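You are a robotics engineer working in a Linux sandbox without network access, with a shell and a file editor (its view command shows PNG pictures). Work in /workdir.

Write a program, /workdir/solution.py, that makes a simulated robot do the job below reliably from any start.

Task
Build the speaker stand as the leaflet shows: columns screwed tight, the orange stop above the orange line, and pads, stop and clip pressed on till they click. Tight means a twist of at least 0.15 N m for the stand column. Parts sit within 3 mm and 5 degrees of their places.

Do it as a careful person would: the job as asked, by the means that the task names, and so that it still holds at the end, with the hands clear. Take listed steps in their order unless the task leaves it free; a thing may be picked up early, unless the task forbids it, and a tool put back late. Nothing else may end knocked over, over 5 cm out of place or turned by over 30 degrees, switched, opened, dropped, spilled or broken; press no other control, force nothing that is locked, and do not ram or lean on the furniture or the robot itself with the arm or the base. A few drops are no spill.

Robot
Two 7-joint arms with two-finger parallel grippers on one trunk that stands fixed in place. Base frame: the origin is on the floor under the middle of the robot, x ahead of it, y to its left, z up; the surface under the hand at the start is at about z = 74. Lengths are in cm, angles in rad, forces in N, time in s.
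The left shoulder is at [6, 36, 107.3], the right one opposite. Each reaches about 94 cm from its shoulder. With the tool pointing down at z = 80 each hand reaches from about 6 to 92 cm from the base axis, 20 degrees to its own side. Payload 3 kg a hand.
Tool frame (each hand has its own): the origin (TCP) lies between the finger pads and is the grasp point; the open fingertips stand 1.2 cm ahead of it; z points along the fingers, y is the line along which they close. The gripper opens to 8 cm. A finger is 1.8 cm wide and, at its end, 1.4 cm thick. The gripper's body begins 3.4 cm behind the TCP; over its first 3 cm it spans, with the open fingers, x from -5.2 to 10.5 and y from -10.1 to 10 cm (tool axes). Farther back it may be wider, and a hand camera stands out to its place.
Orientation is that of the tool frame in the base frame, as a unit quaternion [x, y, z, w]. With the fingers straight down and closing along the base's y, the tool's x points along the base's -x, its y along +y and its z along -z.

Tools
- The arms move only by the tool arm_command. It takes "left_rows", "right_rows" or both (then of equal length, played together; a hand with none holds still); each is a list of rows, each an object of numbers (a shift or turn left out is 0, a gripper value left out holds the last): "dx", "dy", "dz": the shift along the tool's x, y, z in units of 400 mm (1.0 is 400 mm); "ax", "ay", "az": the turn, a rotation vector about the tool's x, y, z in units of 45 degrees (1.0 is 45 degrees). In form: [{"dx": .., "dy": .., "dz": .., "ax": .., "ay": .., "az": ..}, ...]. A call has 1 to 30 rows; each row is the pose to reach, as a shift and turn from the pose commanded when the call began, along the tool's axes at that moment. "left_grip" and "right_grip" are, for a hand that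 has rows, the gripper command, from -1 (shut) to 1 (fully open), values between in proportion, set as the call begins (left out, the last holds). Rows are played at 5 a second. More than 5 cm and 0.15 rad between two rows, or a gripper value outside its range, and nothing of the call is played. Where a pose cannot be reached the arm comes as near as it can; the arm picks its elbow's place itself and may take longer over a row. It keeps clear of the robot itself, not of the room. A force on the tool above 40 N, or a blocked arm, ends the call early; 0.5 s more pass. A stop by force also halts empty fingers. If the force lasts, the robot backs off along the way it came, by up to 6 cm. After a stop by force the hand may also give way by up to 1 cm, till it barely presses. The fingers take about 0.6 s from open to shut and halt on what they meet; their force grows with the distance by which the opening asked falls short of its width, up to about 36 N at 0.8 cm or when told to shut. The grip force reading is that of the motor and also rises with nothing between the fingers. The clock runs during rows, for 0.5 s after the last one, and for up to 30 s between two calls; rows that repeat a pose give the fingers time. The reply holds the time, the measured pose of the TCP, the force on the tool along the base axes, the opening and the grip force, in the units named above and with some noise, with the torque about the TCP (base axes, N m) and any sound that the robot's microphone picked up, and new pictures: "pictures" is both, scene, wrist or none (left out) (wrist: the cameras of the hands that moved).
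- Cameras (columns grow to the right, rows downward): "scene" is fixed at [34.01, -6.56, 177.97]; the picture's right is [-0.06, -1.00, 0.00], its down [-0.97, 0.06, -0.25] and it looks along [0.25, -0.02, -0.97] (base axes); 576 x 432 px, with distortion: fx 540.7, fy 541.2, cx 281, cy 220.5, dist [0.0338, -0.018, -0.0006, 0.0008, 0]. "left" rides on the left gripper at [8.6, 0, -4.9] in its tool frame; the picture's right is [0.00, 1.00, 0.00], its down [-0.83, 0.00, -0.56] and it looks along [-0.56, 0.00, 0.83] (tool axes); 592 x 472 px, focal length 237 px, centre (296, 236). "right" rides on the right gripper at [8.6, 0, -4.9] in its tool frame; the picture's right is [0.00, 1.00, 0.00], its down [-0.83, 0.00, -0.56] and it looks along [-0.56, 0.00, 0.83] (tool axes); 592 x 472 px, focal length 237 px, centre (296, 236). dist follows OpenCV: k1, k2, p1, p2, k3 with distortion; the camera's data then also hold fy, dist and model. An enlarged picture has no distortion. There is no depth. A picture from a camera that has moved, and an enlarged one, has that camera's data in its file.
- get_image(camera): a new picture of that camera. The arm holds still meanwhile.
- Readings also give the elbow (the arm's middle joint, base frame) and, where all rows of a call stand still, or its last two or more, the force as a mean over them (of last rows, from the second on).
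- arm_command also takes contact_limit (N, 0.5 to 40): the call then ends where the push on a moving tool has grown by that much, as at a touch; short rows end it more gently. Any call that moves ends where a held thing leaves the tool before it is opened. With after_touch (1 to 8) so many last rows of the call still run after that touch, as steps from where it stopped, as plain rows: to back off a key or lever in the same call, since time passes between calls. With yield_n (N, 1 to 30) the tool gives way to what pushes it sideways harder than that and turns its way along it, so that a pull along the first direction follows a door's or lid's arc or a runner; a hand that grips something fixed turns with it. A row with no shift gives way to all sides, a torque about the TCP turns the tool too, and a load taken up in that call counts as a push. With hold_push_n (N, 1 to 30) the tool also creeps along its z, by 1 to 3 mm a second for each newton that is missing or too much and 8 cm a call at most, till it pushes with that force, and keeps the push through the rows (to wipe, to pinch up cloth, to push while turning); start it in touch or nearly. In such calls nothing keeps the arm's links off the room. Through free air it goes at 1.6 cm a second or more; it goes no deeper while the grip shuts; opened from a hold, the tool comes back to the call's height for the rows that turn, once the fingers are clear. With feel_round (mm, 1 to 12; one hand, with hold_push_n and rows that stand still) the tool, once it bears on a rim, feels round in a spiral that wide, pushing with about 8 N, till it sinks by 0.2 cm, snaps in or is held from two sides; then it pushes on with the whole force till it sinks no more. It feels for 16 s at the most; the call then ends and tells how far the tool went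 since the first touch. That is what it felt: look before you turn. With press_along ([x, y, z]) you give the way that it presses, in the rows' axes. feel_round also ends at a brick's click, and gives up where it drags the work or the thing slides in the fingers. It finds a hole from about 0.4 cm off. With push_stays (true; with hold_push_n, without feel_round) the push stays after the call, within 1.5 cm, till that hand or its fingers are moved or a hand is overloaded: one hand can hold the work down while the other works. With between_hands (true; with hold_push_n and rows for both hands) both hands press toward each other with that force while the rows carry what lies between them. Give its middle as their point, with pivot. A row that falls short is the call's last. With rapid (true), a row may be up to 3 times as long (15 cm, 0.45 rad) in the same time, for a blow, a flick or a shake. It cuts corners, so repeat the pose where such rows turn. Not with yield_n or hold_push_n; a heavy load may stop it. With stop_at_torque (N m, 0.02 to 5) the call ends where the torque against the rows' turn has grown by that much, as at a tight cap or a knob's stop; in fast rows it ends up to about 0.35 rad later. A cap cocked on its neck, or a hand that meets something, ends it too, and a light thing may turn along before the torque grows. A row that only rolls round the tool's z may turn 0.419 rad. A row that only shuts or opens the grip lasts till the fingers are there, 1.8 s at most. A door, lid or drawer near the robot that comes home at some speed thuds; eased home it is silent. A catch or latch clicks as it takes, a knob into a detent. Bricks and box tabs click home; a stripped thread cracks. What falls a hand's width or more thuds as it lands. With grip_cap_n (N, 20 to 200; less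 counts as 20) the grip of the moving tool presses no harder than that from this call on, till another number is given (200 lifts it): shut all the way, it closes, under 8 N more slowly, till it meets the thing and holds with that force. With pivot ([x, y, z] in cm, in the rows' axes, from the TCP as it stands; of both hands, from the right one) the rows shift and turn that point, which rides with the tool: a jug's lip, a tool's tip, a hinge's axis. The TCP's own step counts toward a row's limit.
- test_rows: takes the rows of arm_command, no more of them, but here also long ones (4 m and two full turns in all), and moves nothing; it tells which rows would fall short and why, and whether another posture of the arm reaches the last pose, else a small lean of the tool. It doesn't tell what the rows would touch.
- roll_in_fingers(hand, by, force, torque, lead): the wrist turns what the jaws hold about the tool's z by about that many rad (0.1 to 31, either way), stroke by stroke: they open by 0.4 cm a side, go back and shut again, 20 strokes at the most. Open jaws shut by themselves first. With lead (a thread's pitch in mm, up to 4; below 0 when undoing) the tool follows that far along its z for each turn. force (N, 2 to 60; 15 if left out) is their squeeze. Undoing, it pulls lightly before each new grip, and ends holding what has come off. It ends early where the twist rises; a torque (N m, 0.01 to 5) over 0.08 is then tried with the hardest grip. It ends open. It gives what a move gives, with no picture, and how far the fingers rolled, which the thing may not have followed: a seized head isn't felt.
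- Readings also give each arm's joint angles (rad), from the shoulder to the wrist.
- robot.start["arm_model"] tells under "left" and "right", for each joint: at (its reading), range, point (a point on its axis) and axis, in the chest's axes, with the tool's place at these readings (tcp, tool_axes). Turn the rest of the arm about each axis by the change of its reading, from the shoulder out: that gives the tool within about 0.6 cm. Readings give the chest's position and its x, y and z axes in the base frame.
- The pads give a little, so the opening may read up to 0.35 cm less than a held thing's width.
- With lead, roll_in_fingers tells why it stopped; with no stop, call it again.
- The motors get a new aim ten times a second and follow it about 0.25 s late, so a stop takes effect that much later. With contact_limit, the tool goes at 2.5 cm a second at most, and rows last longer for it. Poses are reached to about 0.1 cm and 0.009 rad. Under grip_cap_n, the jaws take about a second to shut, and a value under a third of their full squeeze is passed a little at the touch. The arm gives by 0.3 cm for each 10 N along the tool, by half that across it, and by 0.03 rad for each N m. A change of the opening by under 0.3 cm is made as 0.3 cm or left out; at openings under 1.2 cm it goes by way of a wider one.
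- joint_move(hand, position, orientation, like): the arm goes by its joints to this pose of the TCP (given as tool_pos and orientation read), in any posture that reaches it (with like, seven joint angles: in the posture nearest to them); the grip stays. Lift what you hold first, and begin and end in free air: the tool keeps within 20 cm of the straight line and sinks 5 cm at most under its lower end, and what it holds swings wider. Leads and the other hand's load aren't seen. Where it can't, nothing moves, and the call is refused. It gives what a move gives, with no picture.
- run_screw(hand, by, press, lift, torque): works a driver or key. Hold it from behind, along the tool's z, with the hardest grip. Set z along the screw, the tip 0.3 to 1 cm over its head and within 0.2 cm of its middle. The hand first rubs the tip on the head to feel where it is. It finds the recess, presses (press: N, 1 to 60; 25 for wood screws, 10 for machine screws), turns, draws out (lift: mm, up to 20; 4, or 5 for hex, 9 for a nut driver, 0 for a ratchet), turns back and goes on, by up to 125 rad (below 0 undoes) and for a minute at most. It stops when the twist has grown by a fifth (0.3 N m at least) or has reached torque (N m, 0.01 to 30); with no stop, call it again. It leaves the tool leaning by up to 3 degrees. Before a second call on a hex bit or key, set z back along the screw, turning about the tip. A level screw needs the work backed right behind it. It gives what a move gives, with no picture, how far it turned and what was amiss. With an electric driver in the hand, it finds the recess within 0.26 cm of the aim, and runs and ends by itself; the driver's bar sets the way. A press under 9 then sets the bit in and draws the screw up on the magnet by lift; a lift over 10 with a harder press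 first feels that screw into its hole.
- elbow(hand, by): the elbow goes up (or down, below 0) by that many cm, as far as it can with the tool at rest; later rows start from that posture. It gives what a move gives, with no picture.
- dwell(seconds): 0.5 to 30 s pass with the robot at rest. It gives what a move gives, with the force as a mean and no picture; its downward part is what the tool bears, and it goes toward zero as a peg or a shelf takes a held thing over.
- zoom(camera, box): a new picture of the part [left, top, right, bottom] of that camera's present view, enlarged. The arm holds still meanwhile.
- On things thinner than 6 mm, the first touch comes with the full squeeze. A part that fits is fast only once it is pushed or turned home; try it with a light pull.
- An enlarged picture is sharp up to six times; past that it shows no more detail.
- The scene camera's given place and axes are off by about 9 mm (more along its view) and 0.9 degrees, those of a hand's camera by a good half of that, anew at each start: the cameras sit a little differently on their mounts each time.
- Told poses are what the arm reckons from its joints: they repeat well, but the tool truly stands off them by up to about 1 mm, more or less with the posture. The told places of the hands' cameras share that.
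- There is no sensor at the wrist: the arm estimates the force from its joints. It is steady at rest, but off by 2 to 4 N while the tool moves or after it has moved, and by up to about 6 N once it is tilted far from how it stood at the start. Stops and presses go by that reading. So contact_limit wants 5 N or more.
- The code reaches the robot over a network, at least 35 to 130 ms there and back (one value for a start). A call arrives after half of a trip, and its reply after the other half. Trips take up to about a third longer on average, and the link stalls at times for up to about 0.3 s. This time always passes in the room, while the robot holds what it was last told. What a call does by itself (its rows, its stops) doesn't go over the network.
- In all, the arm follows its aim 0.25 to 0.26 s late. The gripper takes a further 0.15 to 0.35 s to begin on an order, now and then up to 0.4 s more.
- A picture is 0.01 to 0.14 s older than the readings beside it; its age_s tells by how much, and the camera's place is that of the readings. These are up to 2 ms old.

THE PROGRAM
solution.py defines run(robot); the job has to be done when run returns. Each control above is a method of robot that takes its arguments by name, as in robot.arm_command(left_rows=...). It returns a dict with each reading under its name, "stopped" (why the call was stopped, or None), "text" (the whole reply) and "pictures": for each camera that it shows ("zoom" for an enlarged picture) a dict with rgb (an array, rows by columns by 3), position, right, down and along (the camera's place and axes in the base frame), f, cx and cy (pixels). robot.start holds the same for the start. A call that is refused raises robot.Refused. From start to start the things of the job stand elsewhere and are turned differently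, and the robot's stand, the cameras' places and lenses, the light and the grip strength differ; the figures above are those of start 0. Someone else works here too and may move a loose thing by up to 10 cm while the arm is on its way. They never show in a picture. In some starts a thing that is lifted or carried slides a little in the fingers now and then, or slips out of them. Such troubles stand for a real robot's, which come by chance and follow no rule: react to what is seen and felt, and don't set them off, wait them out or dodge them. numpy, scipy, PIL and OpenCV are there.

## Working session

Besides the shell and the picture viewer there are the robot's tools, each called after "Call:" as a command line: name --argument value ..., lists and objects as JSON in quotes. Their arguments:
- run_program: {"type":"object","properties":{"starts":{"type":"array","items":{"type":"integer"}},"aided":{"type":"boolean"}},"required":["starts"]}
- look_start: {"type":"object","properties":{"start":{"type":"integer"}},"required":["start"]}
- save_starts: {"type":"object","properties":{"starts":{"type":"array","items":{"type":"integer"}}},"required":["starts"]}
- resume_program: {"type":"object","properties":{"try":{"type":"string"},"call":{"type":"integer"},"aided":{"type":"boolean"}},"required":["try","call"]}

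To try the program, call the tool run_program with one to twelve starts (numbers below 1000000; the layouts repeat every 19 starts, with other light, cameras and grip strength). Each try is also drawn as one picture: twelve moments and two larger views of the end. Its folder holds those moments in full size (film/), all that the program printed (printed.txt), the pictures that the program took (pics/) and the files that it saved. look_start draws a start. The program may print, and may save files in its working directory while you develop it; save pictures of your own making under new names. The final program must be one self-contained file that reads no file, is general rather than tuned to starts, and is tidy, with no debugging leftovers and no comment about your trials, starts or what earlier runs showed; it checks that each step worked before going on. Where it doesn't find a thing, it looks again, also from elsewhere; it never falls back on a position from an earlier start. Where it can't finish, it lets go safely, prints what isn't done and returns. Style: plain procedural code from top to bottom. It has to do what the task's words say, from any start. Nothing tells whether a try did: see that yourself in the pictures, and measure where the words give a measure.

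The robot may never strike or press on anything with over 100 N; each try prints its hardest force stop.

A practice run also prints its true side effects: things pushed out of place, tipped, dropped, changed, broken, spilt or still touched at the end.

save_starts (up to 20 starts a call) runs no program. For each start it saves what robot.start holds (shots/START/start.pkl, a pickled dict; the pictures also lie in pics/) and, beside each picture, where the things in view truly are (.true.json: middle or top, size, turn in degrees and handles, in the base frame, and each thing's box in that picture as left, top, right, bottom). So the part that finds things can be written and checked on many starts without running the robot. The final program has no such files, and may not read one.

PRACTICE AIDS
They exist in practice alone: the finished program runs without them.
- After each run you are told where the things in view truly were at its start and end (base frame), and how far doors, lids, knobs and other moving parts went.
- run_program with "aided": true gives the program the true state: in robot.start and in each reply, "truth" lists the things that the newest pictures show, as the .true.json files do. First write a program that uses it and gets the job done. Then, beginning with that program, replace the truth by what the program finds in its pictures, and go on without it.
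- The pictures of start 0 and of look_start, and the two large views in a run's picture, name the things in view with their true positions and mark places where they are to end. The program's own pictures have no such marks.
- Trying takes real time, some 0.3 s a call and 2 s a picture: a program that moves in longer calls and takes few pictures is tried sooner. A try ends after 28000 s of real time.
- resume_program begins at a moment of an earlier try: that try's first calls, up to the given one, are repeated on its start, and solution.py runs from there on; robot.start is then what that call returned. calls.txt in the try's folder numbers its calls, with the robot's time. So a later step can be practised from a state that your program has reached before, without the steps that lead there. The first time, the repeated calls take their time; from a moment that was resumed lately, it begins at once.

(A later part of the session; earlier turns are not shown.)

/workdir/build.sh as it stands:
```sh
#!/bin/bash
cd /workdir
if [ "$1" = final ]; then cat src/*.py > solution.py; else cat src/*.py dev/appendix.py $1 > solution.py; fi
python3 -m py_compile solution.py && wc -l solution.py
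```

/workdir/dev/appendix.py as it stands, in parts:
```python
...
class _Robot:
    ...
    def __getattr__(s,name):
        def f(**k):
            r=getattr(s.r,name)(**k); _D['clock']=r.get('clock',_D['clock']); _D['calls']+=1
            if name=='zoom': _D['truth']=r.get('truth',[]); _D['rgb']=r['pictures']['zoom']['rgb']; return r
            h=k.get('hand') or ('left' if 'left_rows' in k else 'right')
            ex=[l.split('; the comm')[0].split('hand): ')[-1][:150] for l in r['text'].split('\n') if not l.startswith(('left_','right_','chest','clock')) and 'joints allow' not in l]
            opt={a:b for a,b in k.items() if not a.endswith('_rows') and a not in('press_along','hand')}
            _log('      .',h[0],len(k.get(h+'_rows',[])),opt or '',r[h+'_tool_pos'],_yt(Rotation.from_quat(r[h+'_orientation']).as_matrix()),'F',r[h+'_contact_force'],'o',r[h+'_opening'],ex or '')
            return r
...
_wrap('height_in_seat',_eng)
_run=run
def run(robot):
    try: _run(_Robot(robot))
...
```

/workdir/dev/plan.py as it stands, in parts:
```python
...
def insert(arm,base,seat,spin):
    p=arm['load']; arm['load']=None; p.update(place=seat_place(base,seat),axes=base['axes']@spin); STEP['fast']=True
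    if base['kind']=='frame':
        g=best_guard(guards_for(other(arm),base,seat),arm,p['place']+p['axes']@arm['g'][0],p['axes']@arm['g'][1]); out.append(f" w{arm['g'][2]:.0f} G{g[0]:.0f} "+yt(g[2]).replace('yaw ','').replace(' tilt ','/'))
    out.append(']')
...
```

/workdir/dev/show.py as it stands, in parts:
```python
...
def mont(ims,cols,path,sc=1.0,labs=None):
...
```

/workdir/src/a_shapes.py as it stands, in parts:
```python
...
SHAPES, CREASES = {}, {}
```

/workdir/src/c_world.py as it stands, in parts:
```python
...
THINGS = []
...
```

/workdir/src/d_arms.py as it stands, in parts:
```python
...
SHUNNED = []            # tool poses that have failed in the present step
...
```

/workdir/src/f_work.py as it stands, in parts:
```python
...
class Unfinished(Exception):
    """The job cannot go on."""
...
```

Call:
run_program --starts '[100,105,106,110,107,111,99,97,101,108]'

```text
start 100: the program ran to its end; ended at 1381 s after 634 calls; force stops 0; side effects: none; picture: runs/024_start100/film.png
truly, at the start (base frame, cm): stand base plate middle [49.8, -15.0, 75.1], turned -79.0 degrees; top frame middle [44.9, -47.9, 76.5], turned 102.0 degrees; damper ring middle [49.5, 19.5, 75.1], turned -90.0 degrees; damper ring middle [49.5, 13.5, 75.1], turned -90.0 degrees; damper ring middle [49.5, 7.5, 75.1], turned -90.0 degrees; damper ring middle [49.5, 1.5, 75.1], turned -90.0 degrees; stand column middle [59.0, 19.5, 79.6], turned -90.0 degrees; cork pad middle [40.5, 19.5, 75.1], turned -90.0 degrees; stand column middle [59.0, 13.5, 79.6], turned -90.0 degrees; cork pad middle [40.5, 13.5, 75.1], turned -90.0 degrees; stand column middle [59.0, 7.5, 79.6], turned -90.0 degrees; cork pad middle [40.5, 7.5, 75.1], turned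 -90.0 degrees; stand column middle [59.0, 1.5, 79.6], turned -90.0 degrees; cork pad middle [40.5, 1.5, 75.1], turned -90.0 degrees; front stop middle [61.1, -40.8, 75.7], turned -91.0 degrees; cable clip middle [59.2, -53.4, 75.2], turned 70.0 degrees
truly, at the end (base frame, cm): stand base plate middle [49.8, -15.0, 75.1], turned -80.0 degrees; top frame middle [49.7, -15.0, 84.5], turned -80.0 degrees; damper ring middle [55.7, -20.8, 83.1], turned -159.0 degrees; damper ring middle [46.3, -22.5, 83.1], turned -131.0 degrees; damper ring middle [53.3, -7.5, 83.1], turned -133.0 degrees; damper ring middle [43.8, -9.2, 83.1], turned -110.0 degrees; stand column middle [43.8, -9.3, 79.7], turned -151.0 degrees; cork pad middle [59.1, -20.2, 85.1], turned 161.0 degrees; stand column middle [53.3, -7.5, 79.7], turned -103.0 degrees; cork pad middle [42.8, -23.2, 85.1], turned 176.0 degrees; stand column middle [46.3, -22.5, 79.7], turned -118.0 degrees; cork pad middle [56.7, -6.9, 85.1], turned 175.0 degrees; stand column middle [55.7, -20.8, 79.7], turned -118.0 degrees; cork pad middle [40.3, -9.9, 85.1], turned -170.0 degrees; front stop middle [41.0, -16.7, 85.7], turned -80.0 degrees; cable clip middle [57.8, -13.6, 76.8], turned 101.0 degrees
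The speaker stand is built.

start 105: the program ran to its end; ended at 1068 s after 427 calls; force stops 1, the hardest at 43 N; side effects: none; picture: runs/024_start105/film.png
truly, at the start (base frame, cm): stand base plate middle [57.1, -15.8, 75.1], turned -86.0 degrees; top frame middle [50.0, -45.8, 76.5], turned -90.0 degrees; damper ring middle [52.2, 20.9, 75.1], turned -90.0 degrees; damper ring middle [52.3, 14.9, 75.1], turned -90.0 degrees; damper ring middle [52.3, 8.9, 75.1], turned -90.0 degrees; damper ring middle [52.3, 2.9, 75.1], turned -90.0 degrees; stand column middle [61.7, 21.0, 79.6], turned -90.0 degrees; cork pad middle [43.2, 20.9, 75.1], turned -90.0 degrees; stand column middle [61.8, 15.0, 79.6], turned -90.0 degrees; cork pad middle [43.3, 14.9, 75.1], turned -90.0 degrees; stand column middle [61.8, 9.0, 79.6], turned -90.0 degrees; cork pad middle [43.3, 8.9, 75.1], turned -90.0 degrees; stand column middle [61.8, 3.0, 79.6], turned -90.0 degrees; cork pad middle [43.3, 2.9, 75.1], turned -90.0 degrees; front stop middle [64.7, -40.9, 75.7], turned -90.0 degrees; cable clip middle [62.6, -51.1, 75.2], turned -125.0 degrees
truly, at the end (base frame, cm): stand base plate middle [57.1, -15.8, 75.1], turned -86.0 degrees; top frame middle [50.0, -45.8, 76.5], turned -91.0 degrees; damper ring middle [61.3, -17.8, 76.1], turned -101.0 degrees; damper ring middle [62.3, -22.3, 83.1], turned -131.0 degrees; damper ring middle [52.7, -22.9, 83.1], turned -131.0 degrees; damper ring middle [61.4, -8.7, 83.1], turned -116.0 degrees; stand column middle [61.4, -8.8, 79.7], turned -116.0 degrees; cork pad middle [43.2, 20.9, 75.1], turned -90.0 degrees; stand column middle [51.8, -9.4, 79.7], turned -140.0 degrees; cork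 pad middle [43.3, 14.9, 75.1], turned -90.0 degrees; stand column middle [52.7, -22.9, 79.7], turned -125.0 degrees; cork pad middle [43.3, 8.9, 75.1], turned -90.0 degrees; stand column middle [62.3, -22.2, 79.7], turned -110.0 degrees; cork pad middle [43.3, 2.9, 75.1], turned -90.0 degrees; front stop middle [64.7, -40.9, 75.7], turned -90.0 degrees; cable clip middle [65.3, -15.3, 76.8], turned 94.0 degrees
Trying again: the clip is not where it was.
Trying again: the clip slipped out of the fingers.
Trying again: the ring slipped out of the fingers.
Trying again: no way to take the ring.
Trying again: no way to take the ring.
Trying again: no way to take the ring.
Trying again: no way to take the ring.
Trying again: no way to take the ring.
Trying again: no way to take the ring.
Trying again: no way to take the ring.
Trying again: no way to take the ring.
Trying again: no way to take the ring.
Trying again: no way to take the ring.
Trying again: no way to take the ring.
Trying again: no way to take the ring.
Trying again: no way to take the ring.
Trying again: no way to take the ring.
Stopped because the ring would not go home. Not done: ring, frame, pad, pad, pad, pad, stop.

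start 106: the program ran to its end; ended at 1296 s after 624 calls; force stops 0; side effects: none; picture: runs/024_start106/film.png
truly, at the start (base frame, cm): stand base plate middle [56.9, -11.1, 75.1], turned -72.0 degrees; top frame middle [54.2, -40.5, 76.5], turned -88.0 degrees; damper ring middle [58.7, 25.9, 75.1], turned -93.0 degrees; damper ring middle [58.4, 19.9, 75.1], turned -93.0 degrees; damper ring middle [58.1, 13.9, 75.1], turned -93.0 degrees; damper ring middle [57.8, 7.9, 75.1], turned -93.0 degrees; stand column middle [68.2, 25.4, 79.6], turned -93.0 degrees; cork pad middle [49.7, 26.4, 75.1], turned -93.0 degrees; stand column middle [67.9, 19.4, 79.6], turned -93.0 degrees; cork pad middle [49.4, 20.4, 75.1], turned -93.0 degrees; stand column middle [67.6, 13.4, 79.6], turned -93.0 degrees; cork pad middle [49.1, 14.4, 75.1], turned -93.0 degrees; stand column middle [67.2, 7.4, 79.6], turned -93.0 degrees; cork pad middle [48.8, 8.4, 75.1], turned -93.0 degrees; front stop middle [68.7, -34.8, 75.7], turned -88.0 degrees; cable clip middle [70.4, -48.9, 75.2], turned -169.0 degrees
truly, at the end (base frame, cm): stand base plate middle [56.8, -11.2, 75.1], turned -72.0 degrees; top frame middle [56.8, -11.2, 84.5], turned -72.0 degrees; damper ring middle [50.2, -6.2, 83.1], turned -123.0 degrees; damper ring middle [59.3, -3.2, 83.1], turned -106.0 degrees; damper ring middle [63.5, -16.1, 83.1], turned -91.0 degrees; damper ring middle [54.4, -19.1, 83.1], turned -88.0 degrees; stand column middle [54.4, -19.1, 79.7], turned -133.0 degrees; cork pad middle [46.8, -7.4, 85.1], turned -16.0 degrees; stand column middle [59.3, -3.3, 79.7], turned -101.0 degrees; cork pad middle [62.6, -2.2, 85.1], turned 179.0 degrees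; stand column middle [50.2, -6.2, 79.7], turned -147.0 degrees; cork pad middle [51.0, -20.2, 85.1], turned -154.0 degrees; stand column middle [63.5, -16.1, 79.7], turned -125.0 degrees; cork pad middle [66.8, -15.1, 85.1], turned 180.0 degrees; front stop middle [48.4, -14.0, 85.7], turned -72.0 degrees; frame tray middle [57.7, -40.3, 74.9], turned -88.0 degrees
Trying again: the column slipped out of the fingers.
The speaker stand is built.

start 110: the program ran to its end; ended at 1315 s after 611 calls; force stops 0; side effects: none; picture: runs/024_start110/film.png
truly, at the start (base frame, cm): stand base plate middle [53.1, -6.6, 75.1], turned -74.0 degrees; top frame middle [49.8, -36.7, 76.5], turned 67.0 degrees; damper ring middle [54.2, 30.8, 75.1], turned -93.0 degrees; damper ring middle [53.9, 24.8, 75.1], turned -93.0 degrees; damper ring middle [53.6, 18.8, 75.1], turned -93.0 degrees; damper ring middle [53.3, 12.8, 75.1], turned -93.0 degrees; stand column middle [63.7, 30.3, 79.6], turned -93.0 degrees; cork pad middle [45.2, 31.3, 75.1], turned -93.0 degrees; stand column middle [63.4, 24.4, 79.6], turned -93.0 degrees; cork pad middle [44.9, 25.3, 75.1], turned -93.0 degrees; stand column middle [63.1, 18.4, 79.6], turned -93.0 degrees; cork pad middle [44.6, 19.3, 75.1], turned -93.0 degrees; stand column middle [62.8, 12.4, 79.6], turned -93.0 degrees; cork pad middle [44.3, 13.3, 75.1], turned -93.0 degrees; front stop middle [65.1, -30.2, 75.7], turned -92.0 degrees; cable clip middle [65.2, -37.7, 75.2], turned 141.0 degrees
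truly, at the end (base frame, cm): stand base plate middle [53.1, -6.6, 75.1], turned -74.0 degrees; top frame middle [53.1, -6.7, 84.5], turned -75.0 degrees; damper ring middle [50.3, -14.4, 83.1], turned -122.0 degrees; damper ring middle [59.5, -11.9, 83.1], turned -152.0 degrees; damper ring middle [55.9, 1.2, 83.1], turned -138.0 degrees; damper ring middle [46.6, -1.4, 83.1], turned -121.0 degrees; stand column middle [59.5, -11.8, 79.7], turned -120.0 degrees; cork pad middle [59.3, 2.0, 85.1], turned 162.0 degrees; stand column middle [50.3, -14.4, 79.7], turned -142.0 degrees; cork pad middle [62.8, -11.0, 85.1], turned 163.0 degrees; stand column middle [55.9, 1.2, 79.7], turned -83.0 degrees; cork pad middle [46.8, -15.4, 85.1], turned 161.0 degrees; stand column middle [46.6, -1.4, 79.7], turned -142.0 degrees; cork pad middle [43.3, -2.3, 85.1], turned 164.0 degrees; front stop middle [44.5, -9.0, 85.7], turned -75.0 degrees; cable clip middle [61.0, -4.4, 76.8], turned -74.0 degrees
The speaker stand is built.

start 107: the program ran to its end; ended at 1323 s after 621 calls; force stops 0; side effects: none; picture: runs/024_start107/film.png
truly, at the start (base frame, cm): stand base plate middle [48.6, -9.4, 75.1], turned -83.0 degrees; top frame middle [46.2, -48.6, 76.3], turned -105.0 degrees; damper ring middle [53.5, 25.7, 75.1], turned -89.0 degrees; damper ring middle [53.6, 19.7, 75.1], turned -89.0 degrees; damper ring middle [53.8, 13.7, 75.1], turned -89.0 degrees; damper ring middle [53.9, 7.7, 75.1], turned -89.0 degrees; stand column middle [63.0, 25.9, 79.6], turned -89.0 degrees; cork pad middle [44.5, 25.5, 75.1], turned -89.0 degrees; stand column middle [63.1, 19.9, 79.6], turned -89.0 degrees; cork pad middle [44.6, 19.5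, 75.1], turned -89.0 degrees; stand column middle [63.3, 13.9, 79.6], turned -89.0 degrees; cork pad middle [44.8, 13.5, 75.1], turned -89.0 degrees; stand column middle [63.4, 7.9, 79.6], turned -89.0 degrees; cork pad middle [44.9, 7.5, 75.1], turned -89.0 degrees; front stop middle [63.8, -36.1, 75.7], turned -93.0 degrees; cable clip middle [63.0, -50.8, 75.2], turned -64.0 degrees
truly, at the end (base frame, cm): stand base plate middle [48.4, -9.3, 75.1], turned -83.0 degrees; top frame middle [48.4, -9.4, 84.5], turned -83.0 degrees; damper ring middle [54.0, -15.5, 83.1], turned -127.0 degrees; damper ring middle [44.5, -16.6, 83.1], turned -157.0 degrees; damper ring middle [52.4, -2.1, 83.1], turned -142.0 degrees; damper ring middle [42.8, -3.2, 83.1], turned -114.0 degrees; stand column middle [44.4, -16.6, 79.7], turned -154.0 degrees; cork pad middle [57.4, -15.1, 85.1], turned 173.0 degrees; stand column middle [52.4, -2.1, 79.7], turned -93.0 degrees; cork pad middle [55.9, -1.7, 85.1], turned 142.0 degrees; stand column middle [42.9, -3.2, 79.7], turned -139.0 degrees; cork pad middle [40.9, -17.1, 85.1], turned 159.0 degrees; stand column middle [54.0, -15.5, 79.7], turned -108.0 degrees; cork pad middle [39.4, -3.7, 85.1], turned 173.0 degrees; front stop middle [39.6, -10.4, 85.7], turned -83.0 degrees; cable clip middle [56.6, -8.4, 76.8], turned 97.0 degrees
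The speaker stand is built.

start 111: the program ran to its end; ended at 1290 s after 601 calls; force stops 0; side effects: none; picture: runs/024_start111/film.png
truly, at the start (base frame, cm): stand base plate middle [63.8, -6.5, 75.1], turned -83.0 degrees; top frame middle [60.8, -34.0, 76.4], turned 156.0 degrees; damper ring middle [68.9, 29.9, 75.1], turned -90.0 degrees; damper ring middle [68.9, 23.9, 75.1], turned -90.0 degrees; damper ring middle [68.9, 17.9, 75.1], turned -90.0 degrees; damper ring middle [68.8, 11.9, 75.1], turned -90.0 degrees; stand column middle [78.4, 29.9, 79.6], turned -90.0 degrees; cork pad middle [59.9, 30.0, 75.1], turned -90.0 degrees; stand column middle [78.4, 23.9, 79.6], turned -90.0 degrees; cork pad middle [59.9, 24.0, 75.1], turned -90.0 degrees; stand column middle [78.4, 17.9, 79.6], turned -90.0 degrees; cork pad middle [59.9, 18.0, 75.1], turned -90.0 degrees; stand column middle [78.3, 11.9, 79.6], turned -90.0 degrees; cork pad middle [59.8, 12.0, 75.1], turned -90.0 degrees; front stop middle [80.5, -28.8, 75.7], turned -92.0 degrees; cable clip middle [79.1, -38.7, 75.2], turned -145.0 degrees
truly, at the end (base frame, cm): stand base plate middle [63.8, -6.5, 75.1], turned -83.0 degrees; top frame middle [63.8, -6.5, 84.5], turned -84.0 degrees; damper ring middle [58.3, -0.3, 83.1], turned -116.0 degrees; damper ring middle [67.8, 0.8, 83.1], turned -99.0 degrees; damper ring middle [59.8, -13.7, 83.1], turned -115.0 degrees; damper ring middle [69.3, -12.7, 83.1], turned -157.0 degrees; stand column middle [69.3, -12.7, 79.7], turned -96.0 degrees; cork pad middle [54.8, -0.8, 85.1], turned -25.0 degrees; stand column middle [59.8, -13.7, 79.7], turned -139.0 degrees; cork pad middle [56.3, -14.2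, 85.1], turned -64.0 degrees; stand column middle [67.8, 0.8, 79.7], turned -99.0 degrees; cork pad middle [71.3, 1.1, 85.1], turned -24.0 degrees; stand column middle [58.3, -0.3, 79.7], turned -95.0 degrees; cork pad middle [72.8, -12.3, 85.1], turned -24.0 degrees; front stop middle [54.9, -7.5, 85.7], turned -84.0 degrees; cable clip middle [72.0, -5.6, 76.8], turned 97.0 degrees
The speaker stand is built.

start 99: the program ran to its end; ended at 1373 s after 644 calls; force stops 0; side effects: none; picture: runs/024_start99/film.png
truly, at the start (base frame, cm): stand base plate middle [53.2, -10.9, 75.1], turned -93.0 degrees; top frame middle [51.1, -41.3, 76.5], turned -19.0 degrees; damper ring middle [52.8, 23.7, 75.1], turned -92.0 degrees; damper ring middle [52.5, 17.7, 75.1], turned -92.0 degrees; damper ring middle [52.3, 11.7, 75.1], turned -92.0 degrees; damper ring middle [52.1, 5.7, 75.1], turned -92.0 degrees; stand column middle [62.2, 23.4, 79.6], turned -92.0 degrees; cork pad middle [43.8, 24.1, 75.1], turned -92.0 degrees; stand column middle [62.0, 17.4, 79.6], turned -92.0 degrees; cork pad middle [43.5, 18.1, 75.1], turned -92.0 degrees; stand column middle [61.8, 11.4, 79.6], turned -92.0 degrees; cork pad middle [43.3, 12.1, 75.1], turned -92.0 degrees; stand column middle [61.6, 5.4, 79.6], turned -92.0 degrees; cork pad middle [43.1, 6.1, 75.1], turned -92.0 degrees; front stop middle [65.6, -34.7, 75.7], turned -93.0 degrees; cable clip middle [64.7, -44.6, 75.2], turned -79.0 degrees
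truly, at the end (base frame, cm): stand base plate middle [53.1, -11.0, 75.1], turned -93.0 degrees; top frame middle [53.1, -11.0, 84.5], turned -93.0 degrees; damper ring middle [48.7, -3.9, 83.1], turned -61.0 degrees; damper ring middle [57.6, -18.0, 83.1], turned -156.0 degrees; damper ring middle [48.0, -17.4, 83.1], turned -139.0 degrees; damper ring middle [58.3, -4.5, 83.1], turned -95.0 degrees; stand column middle [58.3, -4.5, 79.7], turned -108.0 degrees; cork pad middle [61.0, -18.2, 85.1], turned 145.0 degrees; stand column middle [48.7, -4.0, 79.7], turned -90.0 degrees; cork pad middle [61.8, -4.7, 85.1], turned -50.0 degrees; stand column middle [47.9, -17.4, 79.7], turned -140.0 degrees; cork pad middle [44.5, -17.3, 85.1], turned 131.0 degrees; stand column middle [57.5, -18.0, 79.7], turned -126.0 degrees; cork pad middle [45.2, -3.8, 85.1], turned -35.0 degrees; front stop middle [44.2, -10.5, 85.7], turned -93.0 degrees; cable clip middle [61.3, -11.4, 76.8], turned -93.0 degrees
Trying again: there is no room for this grip on the clip.
Trying again: the ring is not where it was.
The speaker stand is built.

start 97: the program ran to its end; ended at 1492 s after 672 calls; force stops 0; side effects: none; picture: runs/024_start97/film.png
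truly, at the start (base frame, cm): stand base plate middle [65.9, -11.3, 75.1], turned 103.0 degrees; top frame middle [59.2, -48.6, 76.3], turned -165.0 degrees; damper ring middle [61.9, 23.4, 75.1], turned -89.0 degrees; damper ring middle [62.0, 17.4, 75.1], turned -89.0 degrees; damper ring middle [62.2, 11.4, 75.1], turned -89.0 degrees; damper ring middle [62.3, 5.4, 75.1], turned -89.0 degrees; stand column middle [71.4, 23.6, 79.6], turned -89.0 degrees; cork pad middle [52.9, 23.3, 75.1], turned -89.0 degrees; stand column middle [71.5, 17.6, 79.6], turned -89.0 degrees; cork pad middle [53.0, 17.3, 75.1], turned -89.0 degrees; stand column middle [71.7, 11.6, 79.6], turned -89.0 degrees; cork pad middle [53.2, 11.3, 75.1], turned -89.0 degrees; stand column middle [71.8, 5.6, 79.6], turned -89.0 degrees; cork pad middle [53.3, 5.3, 75.1], turned -89.0 degrees; front stop middle [76.3, -35.8, 75.7], turned -92.0 degrees; cable clip middle [75.3, -51.3, 75.2], turned -67.0 degrees
truly, at the end (base frame, cm): stand base plate middle [65.8, -11.2, 75.1], turned 104.0 degrees; top frame middle [65.9, -11.2, 84.5], turned 104.0 degrees; damper ring middle [68.9, -3.5, 83.1], turned -44.0 degrees; damper ring middle [62.7, -18.9, 83.1], turned -76.0 degrees; damper ring middle [72.1, -16.6, 83.1], turned -76.0 degrees; damper ring middle [59.6, -5.8, 83.1], turned -76.0 degrees; stand column middle [62.8, -18.9, 79.7], turned -84.0 degrees; cork pad middle [75.5, -15.8, 85.1], turned -134.0 degrees; stand column middle [68.9, -3.5, 79.7], turned -89.0 degrees; cork pad middle [59.4, -19.8, 85.1], turned -135.0 degrees; stand column middle [59.6, -5.8, 79.7], turned -129.0 degrees; cork pad middle [72.3, -2.7, 85.1], turned -135.0 degrees; stand column middle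 [72.1, -16.6, 79.7], turned -119.0 degrees; cork pad middle [56.2, -6.6, 85.1], turned -150.0 degrees; front stop middle [74.5, -9.1, 85.7], turned -76.0 degrees; cable clip middle [57.9, -13.2, 76.8], turned 103.0 degrees
Trying again: the pad is not where it was.
The speaker stand is built.

start 101: the program ran to its end; ended at 129 s after 74 calls; force stops 0; side effects: none; picture: runs/024_start101/film.png
truly, at the start (base frame, cm): stand base plate middle [50.0, -13.1, 75.1], turned -82.0 degrees; top frame middle [42.0, -48.9, 76.4], turned 136.0 degrees; damper ring middle [49.4, 23.7, 75.1], turned -88.0 degrees; damper ring middle [49.6, 17.7, 75.1], turned -88.0 degrees; damper ring middle [49.8, 11.7, 75.1], turned -88.0 degrees; damper ring middle [50.0, 5.7, 75.1], turned -88.0 degrees; stand column middle [58.9, 24.0, 79.6], turned -88.0 degrees; cork pad middle [40.4, 23.4, 75.1], turned -88.0 degrees; stand column middle [59.1, 18.0, 79.6], turned -88.0 degrees; cork pad middle [40.6, 17.4, 75.1], turned -88.0 degrees; stand column middle [59.3, 12.0, 79.6], turned -88.0 degrees; cork pad middle [40.8, 11.4, 75.1], turned -88.0 degrees; stand column middle [59.5, 6.0, 79.6], turned -88.0 degrees; cork pad middle [41.0, 5.4, 75.1], turned -88.0 degrees; front stop middle [58.8, -34.1, 75.7], turned -85.0 degrees; cable clip middle [59.7, -40.1, 75.2], turned -161.0 degrees
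truly, at the end (base frame, cm): stand base plate middle [50.0, -13.1, 75.1], turned -82.0 degrees; top frame middle [42.0, -48.9, 76.4], turned 136.0 degrees; damper ring middle [49.4, 23.7, 75.1], turned -88.0 degrees; damper ring middle [49.6, 17.7, 75.1], turned -88.0 degrees; damper ring middle [49.8, 11.7, 75.1], turned -88.0 degrees; damper ring middle [50.0, 5.7, 75.1], turned -88.0 degrees; stand column middle [58.9, 24.0, 79.6], turned -88.0 degrees; cork pad middle [40.4, 23.4, 75.1], turned -88.0 degrees; stand column middle [59.1, 18.0, 79.6], turned -88.0 degrees; cork pad middle [40.6, 17.4, 75.1], turned -88.0 degrees; stand column middle [59.3, 12.0, 79.6], turned -88.0 degrees; cork pad middle [40.8, 11.4, 75.1], turned -88.0 degrees; stand column middle [59.5, 6.0, 79.6], turned -88.0 degrees; cork pad middle [41.0, 5.4, 75.1], turned -88.0 degrees; front stop middle [58.8, -34.1, 75.7], turned -85.0 degrees; cable clip middle [59.7, -40.1, 75.2], turned -161.0 degrees
Trying again: no way to take the clip.
Trying again: no way to take the clip.
Trying again: no way to take the clip.
Trying again: no way to take the clip.
Trying again: no way to take the clip.
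Trying again: no way to take the clip.
Trying again: no way to take the clip.
Trying again: no way to take the clip.
Trying again: no way to take the clip.
Trying again: no way to take the clip.
Trying again: no way to take the clip.
Trying again: no way to take the clip.
Trying again: no way to take the clip.
Trying again: no way to take the clip.
Stopped because the clip would not go home. Not done: clip, column, column, column, column, ring, ring, ring, ring, frame, pad, pad, pad, pad, stop.

start 108: the program ran to its end; ended at 812 s after 297 calls; force stops 0; side effects: none; picture: runs/024_start108/film.png
truly, at the start (base frame, cm): stand base plate middle [59.6, -18.9, 75.1], turned 89.0 degrees; top frame middle [56.4, -52.4, 76.3], turned 166.0 degrees; damper ring middle [62.9, 20.3, 75.1], turned -90.0 degrees; damper ring middle [62.9, 14.3, 75.1], turned -90.0 degrees; damper ring middle [62.9, 8.3, 75.1], turned -90.0 degrees; damper ring middle [62.9, 2.3, 75.1], turned -90.0 degrees; stand column middle [72.4, 20.3, 79.6], turned -90.0 degrees; cork pad middle [53.9, 20.3, 75.1], turned -90.0 degrees; stand column middle [72.4, 14.3, 79.6], turned -90.0 degrees; cork pad middle [53.9, 14.3, 75.1], turned -90.0 degrees; stand column middle [72.4, 8.3, 79.6], turned -90.0 degrees; cork pad middle [53.9, 8.3, 75.1], turned -90.0 degrees; stand column middle [72.4, 2.3, 79.6], turned -90.0 degrees; cork pad middle [53.9, 2.3, 75.1], turned -90.0 degrees; front stop middle [74.7, -38.5, 75.7], turned -87.0 degrees; cable clip middle [76.6, -47.9, 75.2], turned 146.0 degrees
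truly, at the end (base frame, cm): stand base plate middle [59.5, -18.8, 75.1], turned 89.0 degrees; top frame middle [56.5, -52.4, 76.3], turned 166.0 degrees; damper ring middle [62.9, 20.3, 75.1], turned -90.0 degrees; damper ring middle [62.9, 14.3, 75.1], turned -90.0 degrees; damper ring middle [62.9, 8.3, 75.1], turned -90.0 degrees; damper ring middle [62.9, 2.3, 75.1], turned -90.0 degrees; stand column middle [54.6, -25.4, 79.7], turned -102.0 degrees; cork pad middle [53.9, 20.3, 75.1], turned -90.0 degrees; stand column middle [64.4, -12.1, 79.7], turned -117.0 degrees; cork pad middle [53.9, 14.3, 75.1], turned -90.0 degrees; stand column middle [64.2, -25.6, 79.7], turned -70.0 degrees; cork pad middle [53.9, 8.3, 75.1], turned -90.0 degrees; stand column middle [66.5, -18.5, 76.6], turned 164.0 degrees; cork pad middle [53.9, 2.3, 75.1], turned -90.0 degrees; front stop middle [74.8, -38.5, 75.7], turned -87.0 degrees; cable clip middle [51.3, -18.6, 76.8], turned 89.0 degrees
Trying again: the column slipped out of the fingers.
Trying again: no way to take the column.
Trying again: no way to take the column.
Trying again: no way to take the column.
Trying again: no way to take the column.
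Trying again: no way to take the column.
Trying again: no way to take the column.
Trying again: no way to take the column.
Trying again: no way to take the column.
Trying again: no way to take the column.
Trying again: no way to take the column.
Trying again: no way to take the column.
Trying again: no way to take the column.
Trying again: no way to take the column.
Trying again: no way to take the column.
Stopped because the column would not go home. Not done: column, ring, ring, ring, ring, frame, pad, pad, pad, pad, stop.
```

```bash
cd /workdir; cp solution.py old/v5/solution_024.py; mkdir -p old/v6 && cp src/*.py old/v6/; ls runs/024_start105 runs/024_start105/film; for s in 105 108 101; do ls runs/024_start$s/pics | tail -4; done; cat dev/show.py
```

```text
runs/024_start105:
calls.txt
film
film.png
pics
printed.txt
solution.py

runs/024_start105/film:
00_0s.png
01_29s.png
02_55s.png
03_91s.png
04_117s.png
05_156s.png
06_233s.png
07_311s.png
08_470s.png
09_624s.png
10_905s.png
11_1068s.png
462_zoom.json
462_zoom.png
463_zoom.json
463_zoom.png
331_zoom.json
331_zoom.png
332_zoom.json
332_zoom.png
087_zoom.json
087_zoom.png
088_zoom.json
088_zoom.png
import sys,pickle,numpy as np,cv2
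from PIL import Image
def mont(ims,cols,path,sc=1.0,labs=None):
    ims=[cv2.resize(np.ascontiguousarray(i),None,fx=sc,fy=sc,interpolation=cv2.INTER_AREA if sc<1 else cv2.INTER_LINEAR) for i in ims]
    ims=[np.dstack([i]*3) if i.ndim==2 else i for i in ims]
    h=max(i.shape[0] for i in ims); w=max(i.shape[1] for i in ims); rows=(len(ims)+cols-1)//cols
    M=np.zeros((rows*h,cols*w,3),np.uint8)
    for k,i in enumerate(ims):
        i=i.copy()
        if labs: cv2.putText(i,str(labs[k]),(3,14),0,0.45,(255,255,0),1)
        M[k//cols*h:k//cols*h+i.shape[0],k%cols*w:k%cols*w+i.shape[1]]=i
    Image.fromarray(M).save(path)
import glob
LOGS={int(p.split('start')[1].split('/')[0]):p for p in sorted(glob.glob('/workdir/runs/009_*/log.pkl')+glob.glob('/workdir/runs/010_*/log.pkl'))}
def log(s): return pickle.load(open(LOGS[s],'rb'))
```

View /workdir/runs/024_start108/film.png

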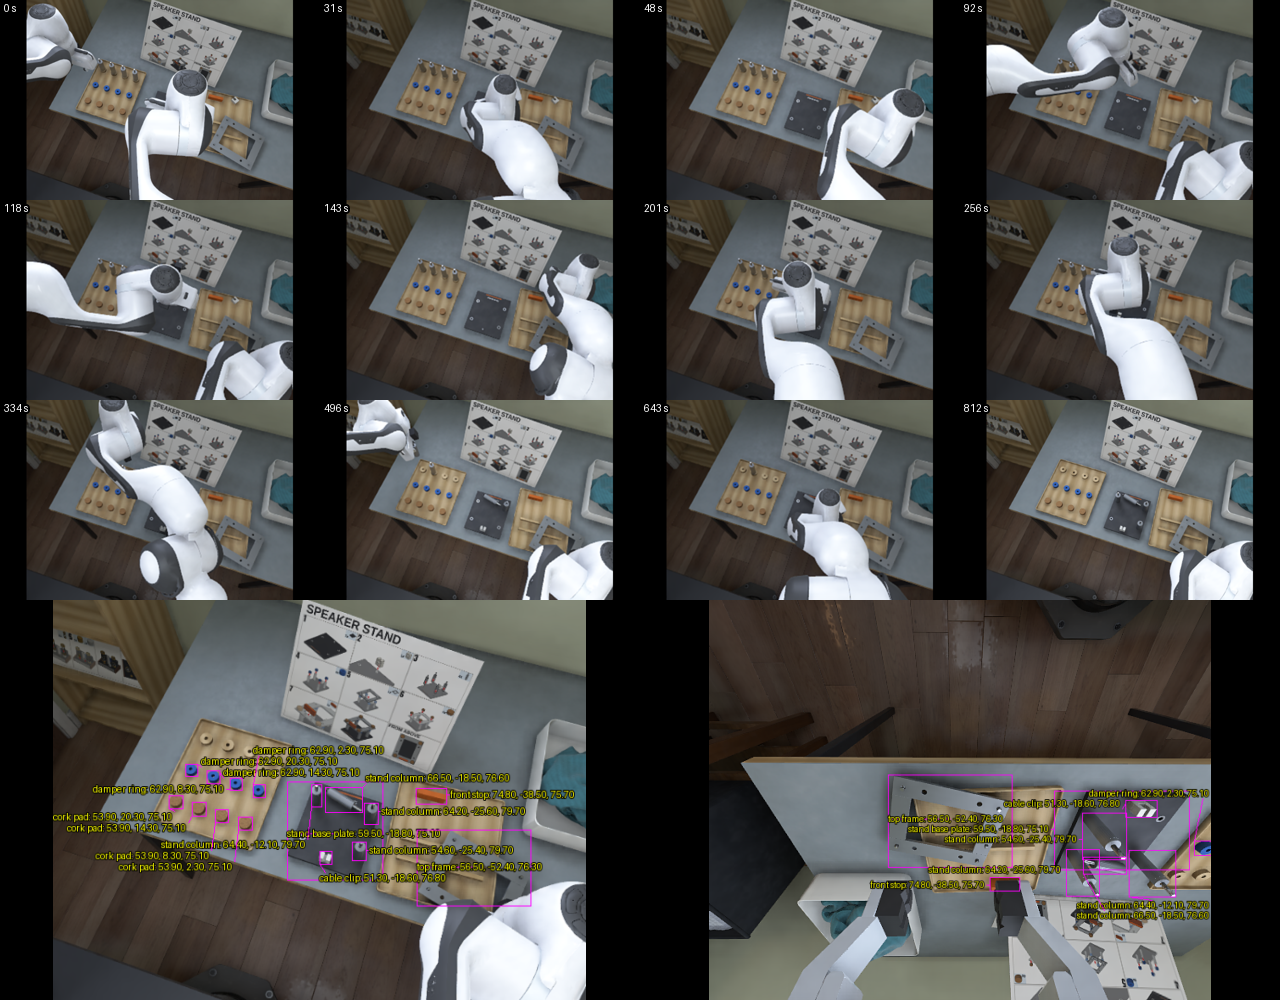

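```bash
cd /workdir; python3 dev/plan.py clip 0 1 2 3 4 5 6 7 8 9 10 11 12 13 14 15 16 17 18 | cut -c1-200; python3 - <<'EOF'
import sys,glob; sys.path.insert(0,'dev')
from show import *
f=sorted(glob.glob('runs/024_start101/pics/*zoom.png'))[-2:]+sorted(glob.glob('runs/024_start105/pics/*zoom.png'))[-7:]
mont([np.array(Image.open(p).convert('RGB')) for p in f],3,'pics/a.png',0.75,[p[9:] for p in f])
EOF
tail -32 runs/024_start105/calls.txt | tr '\n' ';'
```

```text
0 clip [30 r -100/-0.26>90/-0.26 down[-2.  4.]][11 r 0/-0.52>90/0.79 down[-4. -2.]][0 r 0/0.00>70/0.00]9s 
1 clip [29 r -91/-0.00>90/-0.00 down[-3.  3.]][19 l -180/1.05>-2/-0.52]2s 
2 clip [29 r 113/0.52>90/0.52 down[-4.  2.]][11 r 0/-0.52>75/0.79 down[-2. -4.]][0 r 75/-0.00>13/0.00]13s 
3 clip [23 r -43/-0.00>-180/-0.00 down[-2.  4.]][11 r -180/0.79>30/-0.53 down[-4. -2.]][0 l -60/0.00>-113/0.00]15s 
4 clip [27 r 11/0.26>0/0.00 down[ 3. -3.]][12 l 0/-0.26>180/1.05 down[-4. -3.]][0 l -90/-0.00>-93/0.00]15s 
5 clip [32 r 160/0.52>0/0.26 down[ 4. -2.]][11 r -180/0.79>75/-0.53 down[ 4. -2.]][0 r 75/-0.00>11/0.00]14s 
6 clip [23 r -71/-0.26>90/1.05 down[-0.  3.]][0 r 90/-0.00>8/0.00]2s 
7 clip [29 r 168/0.26>90/0.26 down[-2.  4.]][11 r 0/-0.52>75/0.79 down[-2.  4.]][0 l -15/-0.00>-108/0.00]17s 
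8 clip [25 r -70/-0.00>90/-0.00 down[4. 2.]][12 r 0/-0.26>165/1.05 down[-5. -1.]][0 r 75/-0.00>70/0.00]10s 
9 clip [4 r -92/0.00>95/0.00]0s 
10 clip [25 r -35/-0.26>90/1.05 down[-4.  3.]][0 r 90/-0.00>4/0.00]4s 
11 clip [23 r -79/-0.26>120/1.05 down[2. 4.]][0 r 30/0.00>108/0.00]2s 
12 clip [31 r 116/0.52>90/0.52 down[3. 3.]][11 r 0/-0.26>90/1.05 down[3. 3.]][0 r 90/-0.00>7/0.00]16s 
13 clip [31 r -34/-0.00>90/-0.00 down[-3.  3.]][19 l -180/1.05>-1/-0.52]2s 
14 clip [3 r -86/0.00>95/0.00]0s 
15 clip [30 r -39/-0.26>90/-0.26 down[2. 4.]][11 r 0/-0.26>105/1.05 down[-1.  3.]][0 r 105/-0.00>16/0.00]17s 
16 clip [16 r -55/-0.26>180/1.05 down[-4.  2.]][0 r 90/0.00>97/0.00]4s 
17 clip [17 r -61/-0.26>150/1.05 down[-5. -1.]][0 r 60/-0.00>62/0.00]2s 
18 clip [22 r -43/-0.00>90/-0.00 down[3. 3.]][11 r -180/0.79>60/-0.53 down[ 3. -3.]][0 r 60/0.00>-8/0.00]13s 
396 1016.6 s arm_command;397 1021.4 s arm_command;398 1023.6 s arm_command;399 1025.2 s arm_command;400 1025.3 s zoom;401 1026.1 s arm_command;402 1026.3 s zoom;403 1027.3 s arm_command;404 1030.3 s arm_command;405 1032.1 s arm_command;406 1033.1 s arm_command;407 1033.3 s zoom;408 1034.7 s arm_command;409 1036.4 s arm_command;410 1036.5 s zoom;411 1037.5 s arm_command;412 1037.6 s zoom;413 1037.8 s zoom;414 1039.0 s arm_command;415 1039.8 s arm_command;416 1040.7 s arm_command;417 1045.1 s arm_command;418 1045.2 s zoom;419 1045.4 s zoom;420 1046.6 s arm_command;421 1048.2 s arm_command;422 1048.3 s zoom;423 1048.6 s zoom;424 1050.5 s arm_command;425 1052.1 s arm_command;426 1062.6 s arm_command;427 1067.5 s arm_command;
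```

View /workdir/pics/a.png

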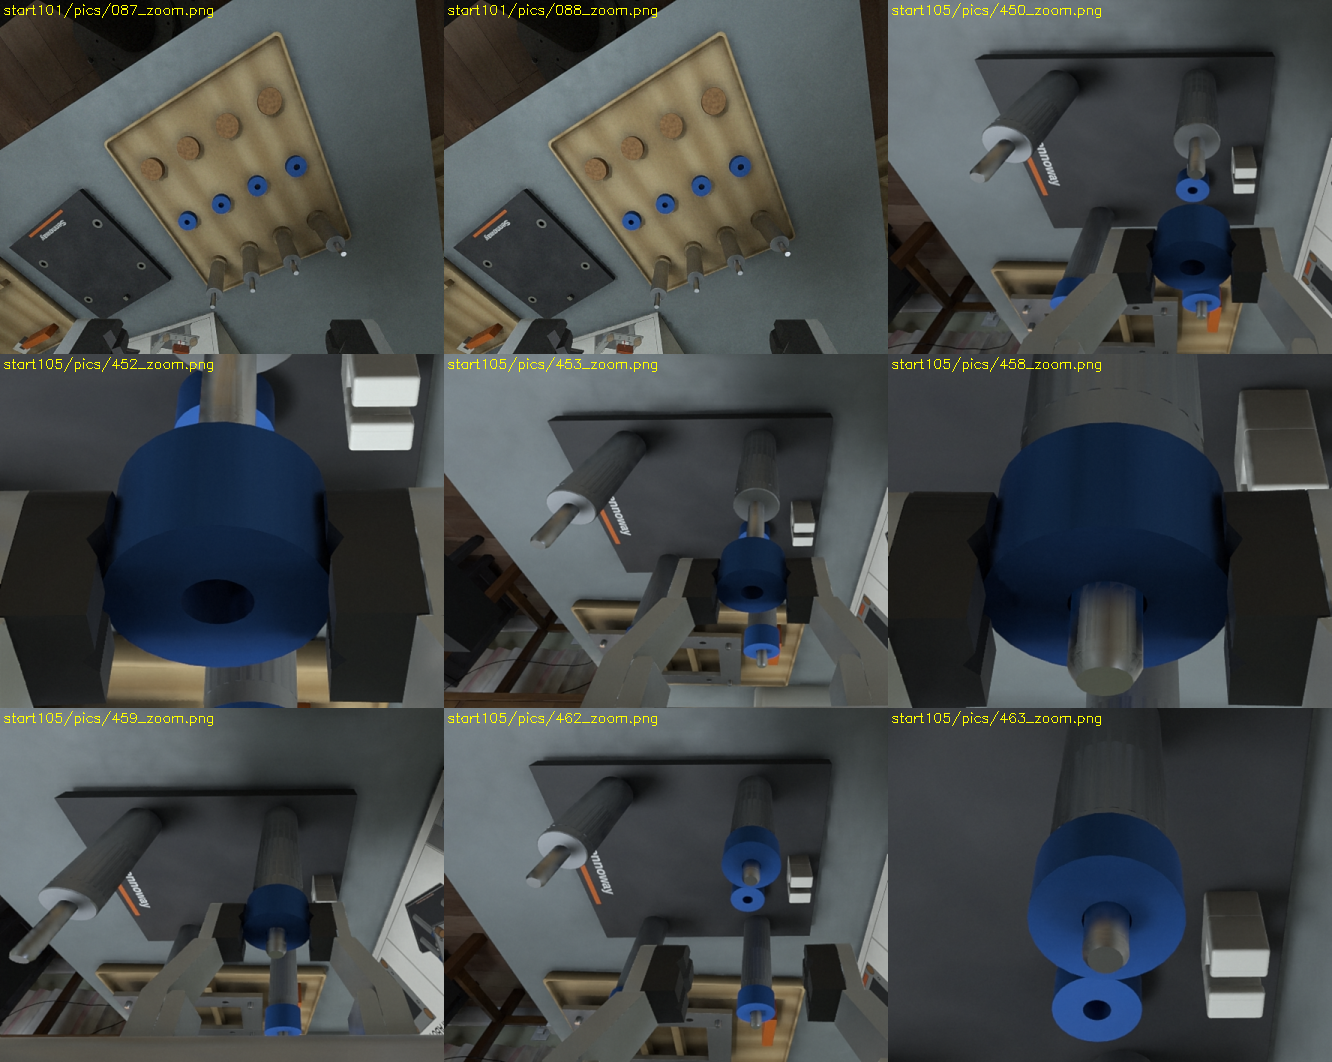

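```bash
cd /workdir; cat > dev/x2.py <<'EOF'

_m2=mount
def mount(kind,base,seat):
    if _D.get('slips',0) >= (2 if _D.get('ring') else 1) and kind!='clip' and not _D.get('ring') or kind=='frame': raise Unfinished('enough')
    _m2(kind,base,seat)
EOF
python3 - <<'EOF'
s=open('/workdir/dev/appendix.py').read()
if 'worlds' not in s:
    s=s.replace("_run=run\n","""_cheap0=cheapest
def cheapest(options,what):
    try: return _cheap0(options,what)
    except RuntimeError:
        pickle.dump(dict(world=[dict(t) for t in THINGS],shapes=dict(SHAPES),shunned=list(SHUNNED)),open('worlds.pkl','wb')); raise
_run=run
""")
    s=s.replace("opt or '',r[h+'_tool_pos']","opt or '',r[h+'_tool_pos']")
    open('/workdir/dev/appendix.py','w').write(s)
EOF
./build.sh dev/x2.py
```

```text
1279 solution.py
```

Call:
run_program --starts '[101,105,106,108]' --aided true

```text
start 101: the program ran to its end; ended at 128 s after 74 calls; force stops 0; side effects: none; picture: runs/025_start101/film.png
truly, at the start (base frame, cm): stand base plate middle [50.0, -13.1, 75.1], turned -82.0 degrees; top frame middle [42.0, -48.9, 76.4], turned 136.0 degrees; damper ring middle [49.4, 23.7, 75.1], turned -88.0 degrees; damper ring middle [49.6, 17.7, 75.1], turned -88.0 degrees; damper ring middle [49.8, 11.7, 75.1], turned -88.0 degrees; damper ring middle [50.0, 5.7, 75.1], turned -88.0 degrees; stand column middle [58.9, 24.0, 79.6], turned -88.0 degrees; cork pad middle [40.4, 23.4, 75.1], turned -88.0 degrees; stand column middle [59.1, 18.0, 79.6], turned -88.0 degrees; cork pad middle [40.6, 17.4, 75.1], turned -88.0 degrees; stand column middle [59.3, 12.0, 79.6], turned -88.0 degrees; cork pad middle [40.8, 11.4, 75.1], turned -88.0 degrees; stand column middle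 [59.5, 6.0, 79.6], turned -88.0 degrees; cork pad middle [41.0, 5.4, 75.1], turned -88.0 degrees; front stop middle [58.8, -34.1, 75.7], turned -85.0 degrees; cable clip middle [59.7, -40.1, 75.2], turned -161.0 degrees
truly, at the end (base frame, cm): stand base plate middle [50.0, -13.1, 75.1], turned -82.0 degrees; top frame middle [42.0, -48.9, 76.4], turned 136.0 degrees; damper ring middle [49.4, 23.7, 75.1], turned -88.0 degrees; damper ring middle [49.6, 17.7, 75.1], turned -88.0 degrees; damper ring middle [49.8, 11.7, 75.1], turned -88.0 degrees; damper ring middle [50.0, 5.7, 75.1], turned -88.0 degrees; stand column middle [58.9, 24.0, 79.6], turned -88.0 degrees; cork pad middle [40.4, 23.4, 75.1], turned -88.0 degrees; stand column middle [59.1, 18.0, 79.6], turned -88.0 degrees; cork pad middle [40.6, 17.4, 75.1], turned -88.0 degrees; stand column middle [59.3, 12.0, 79.6], turned -88.0 degrees; cork pad middle [40.8, 11.4, 75.1], turned -88.0 degrees; stand column middle [59.5, 6.0, 79.6], turned -88.0 degrees; cork pad middle [41.0, 5.4, 75.1], turned -88.0 degrees; front stop middle [58.8, -34.1, 75.7], turned -85.0 degrees; cable clip middle [59.7, -40.1, 75.2], turned -161.0 degrees
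[116] Trying again: no way to take the clip.
[116] Trying again: no way to take the clip.
[116] Trying again: no way to take the clip.
[116] Trying again: no way to take the clip.
[116] Trying again: no way to take the clip.
[116] Trying again: no way to take the clip.
[116] Trying again: no way to take the clip.
[116] Trying again: no way to take the clip.
[116] Trying again: no way to take the clip.
[116] Trying again: no way to take the clip.
[116] Trying again: no way to take the clip.
[116] Trying again: no way to take the clip.
[116] Trying again: no way to take the clip.
[116] Trying again: no way to take the clip.
[116] Stopped because the clip would not go home. Not done: clip, column, column, column, column, ring, ring, ring, ring, frame, pad, pad, pad, pad, stop.

start 105: the simulator could not run this start; take another

start 106: the simulator could not run this start; take another

start 108: the simulator could not run this start; take another
```

```bash
cd /workdir; ls runs/ | tail -5; for s in 105 106 108; do ls runs/025_start$s 2>/dev/null| tr '\n' ' '; tail -2 runs/025_start$s/out.txt 2>/dev/null | cut -c1-150; done; df -h /workdir | tail -1; du -sh runs; free -g | head -2; grep "scan\|CAL" runs/025_start101/out.txt | cut -c1-250
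```

```text
024_start99
025_start101
025_start105
025_start106
025_start108
out.txt pics printed.txt solution.py  969.8 #376    see plate v106 share 0.71 moved [-0.03, 0.02, 0.0] err [0.12, 0.06, 0.03] dyaw -0.3 tilt 0.3/0
 971.3 #377       . r 2  [61.38, -8.86, 86.88] yaw 64 tilt -0.00 F [-0.8, 0.1, 0.5] o 2.44 
out.txt pics printed.txt solution.py  971.3 #381       . l 19 {'contact_limit': 6} [59.33, -3.16, 86.57] yaw -87 tilt 0.00 F [-1.7, 1.0, 2.4] o 2.52 ['the force on the tool changed by as 
 971.3 #381    seat ring [0.0, 0.04, 2.33] tilt 0.3 
out.txt pics printed.txt solution.py  964.5 #356       . r 19 {'contact_limit': 6} [54.61, -25.54, 84.74] yaw 59 tilt -0.00 F [0.7, -0.3, 0.1] o 2.66 ['the force on the tool changed by as
 964.5 #356    seat ring [0.08, -0.05, 0.76] tilt 0.4 
/dev/vda        252G  4.9G   77G   7% /
3.5G	runs
               total        used        free      shared  buff/cache   available
Mem:               3           0           3           0           0           3
   6.8 #5   scan plate v0 n=1 0.78 [50.4, -13.5, 75.1] err [0.38, -0.43, -0.28] dyaw 0.2 tilt 0.6/0
  16.0 #7   scan leaflet v1 n=1 0.59 [68.5, -21.5, 73.8] 
  37.7 #24 CAL right [0.31, 0.54, -0.46] [0.04, 0.11, -0.29] err [-0.17, -0.01, 0.01] dyaw 0.6 tilt 0.0/0
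  46.6 #28   scan frame tray v2 n=1 0.54 [47.8, -40.2, 74.0] 
  49.3 #31   scan frame v3 n=1 0.61 [41.9, -48.9, 75.8] err [-0.14, 0.02, 0.07] dyaw -0.2 tilt 2.7/2
  49.3 #34   scan stop v6 n=6 0.85 [58.7, -34.1, 74.4] err [-0.13, 0.05, -0.03] dyaw 0.2 tilt 0.4/0 | 0.68 [58.7, -35.3, 74.4] err [-0.06, -1.18, 0.02] dyaw -0.2 tilt 0.3/0 | 0.59 [58.8, -36.4, 74.4] err [0.04, -2.34, 0.0] dyaw -0.8 tilt 0.2/0
  55.7 #37   scan basket v7 n=1 0.46 [72.6, -67.6, 74.1] 
  59.3 #40   scan clip v8 n=46 0.66 [60.1, -41.3, 75.2] err [-0.04, 0.14, -0.01] dyaw 0.4 tilt 90.1/90 | 0.51 [60.1, -37.4, 75.2] err [0.56, 1.3, -0.01] dyaw -11.7 tilt 90.0/90 | 0.45 [58.4, -37.6, 75.2] err [-1.12, 1.16, -0.01] dyaw -13.1 tilt 90.0/
  81.1 #45   scan leaflet v9 n=1 0.53 [67.5, -21.4, 74.2] 
 104.0 #63 CAL left [-0.31, 0.46, 0.65] [-0.05, 0.11, 0.13] err [-0.1, -0.07, 0.03] dyaw 0.1 tilt 0.0/0
 113.2 #67   scan column tray v10 n=1 0.63 [49.5, 14.8, 74.3] 
 116.0 #70   scan ring v11 n=8 0.86 [49.5, 23.7, 74.4] err [0.14, 0.04, -0.02] tilt 0.0/0 | 0.82 [49.7, 17.7, 74.4] err [0.1, 0.01, -0.02] tilt 0.0/0 | 0.81 [49.9, 11.7, 74.4] err [0.07, -0.03, -0.02] tilt 0.0/0 | 0.80 [50.0, 5.6, 74.4] err [0.04, -0
 116.0 #71   scan pad v12 n=9 0.83 [40.7, 11.4, 74.4] err [-0.06, -0.02, 0.0] tilt 0.0/0 | 0.78 [40.9, 5.3, 74.4] err [-0.1, -0.05, 0.0] tilt 0.0/0 | 0.72 [40.4, 23.4, 74.4] err [-0.02, 0.0, 0.0] tilt 0.0/0 | 0.65 [40.5, 17.3, 74.4] err [-0.05, -0.06
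 116.0 #72   scan column v13 n=22 0.70 [59.5, 5.8, 75.4] err [0.03, -0.17, 0.04] tilt 0.2/0 | 0.68 [59.4, 11.9, 75.4] err [0.08, -0.13, 0.03] tilt 0.1/0 | 0.67 [59.0, 23.9, 75.4] err [0.13, -0.05, 0.02] tilt 0.3/0 | 0.66 [59.2, 17.9, 75.4] err [0.08,
```

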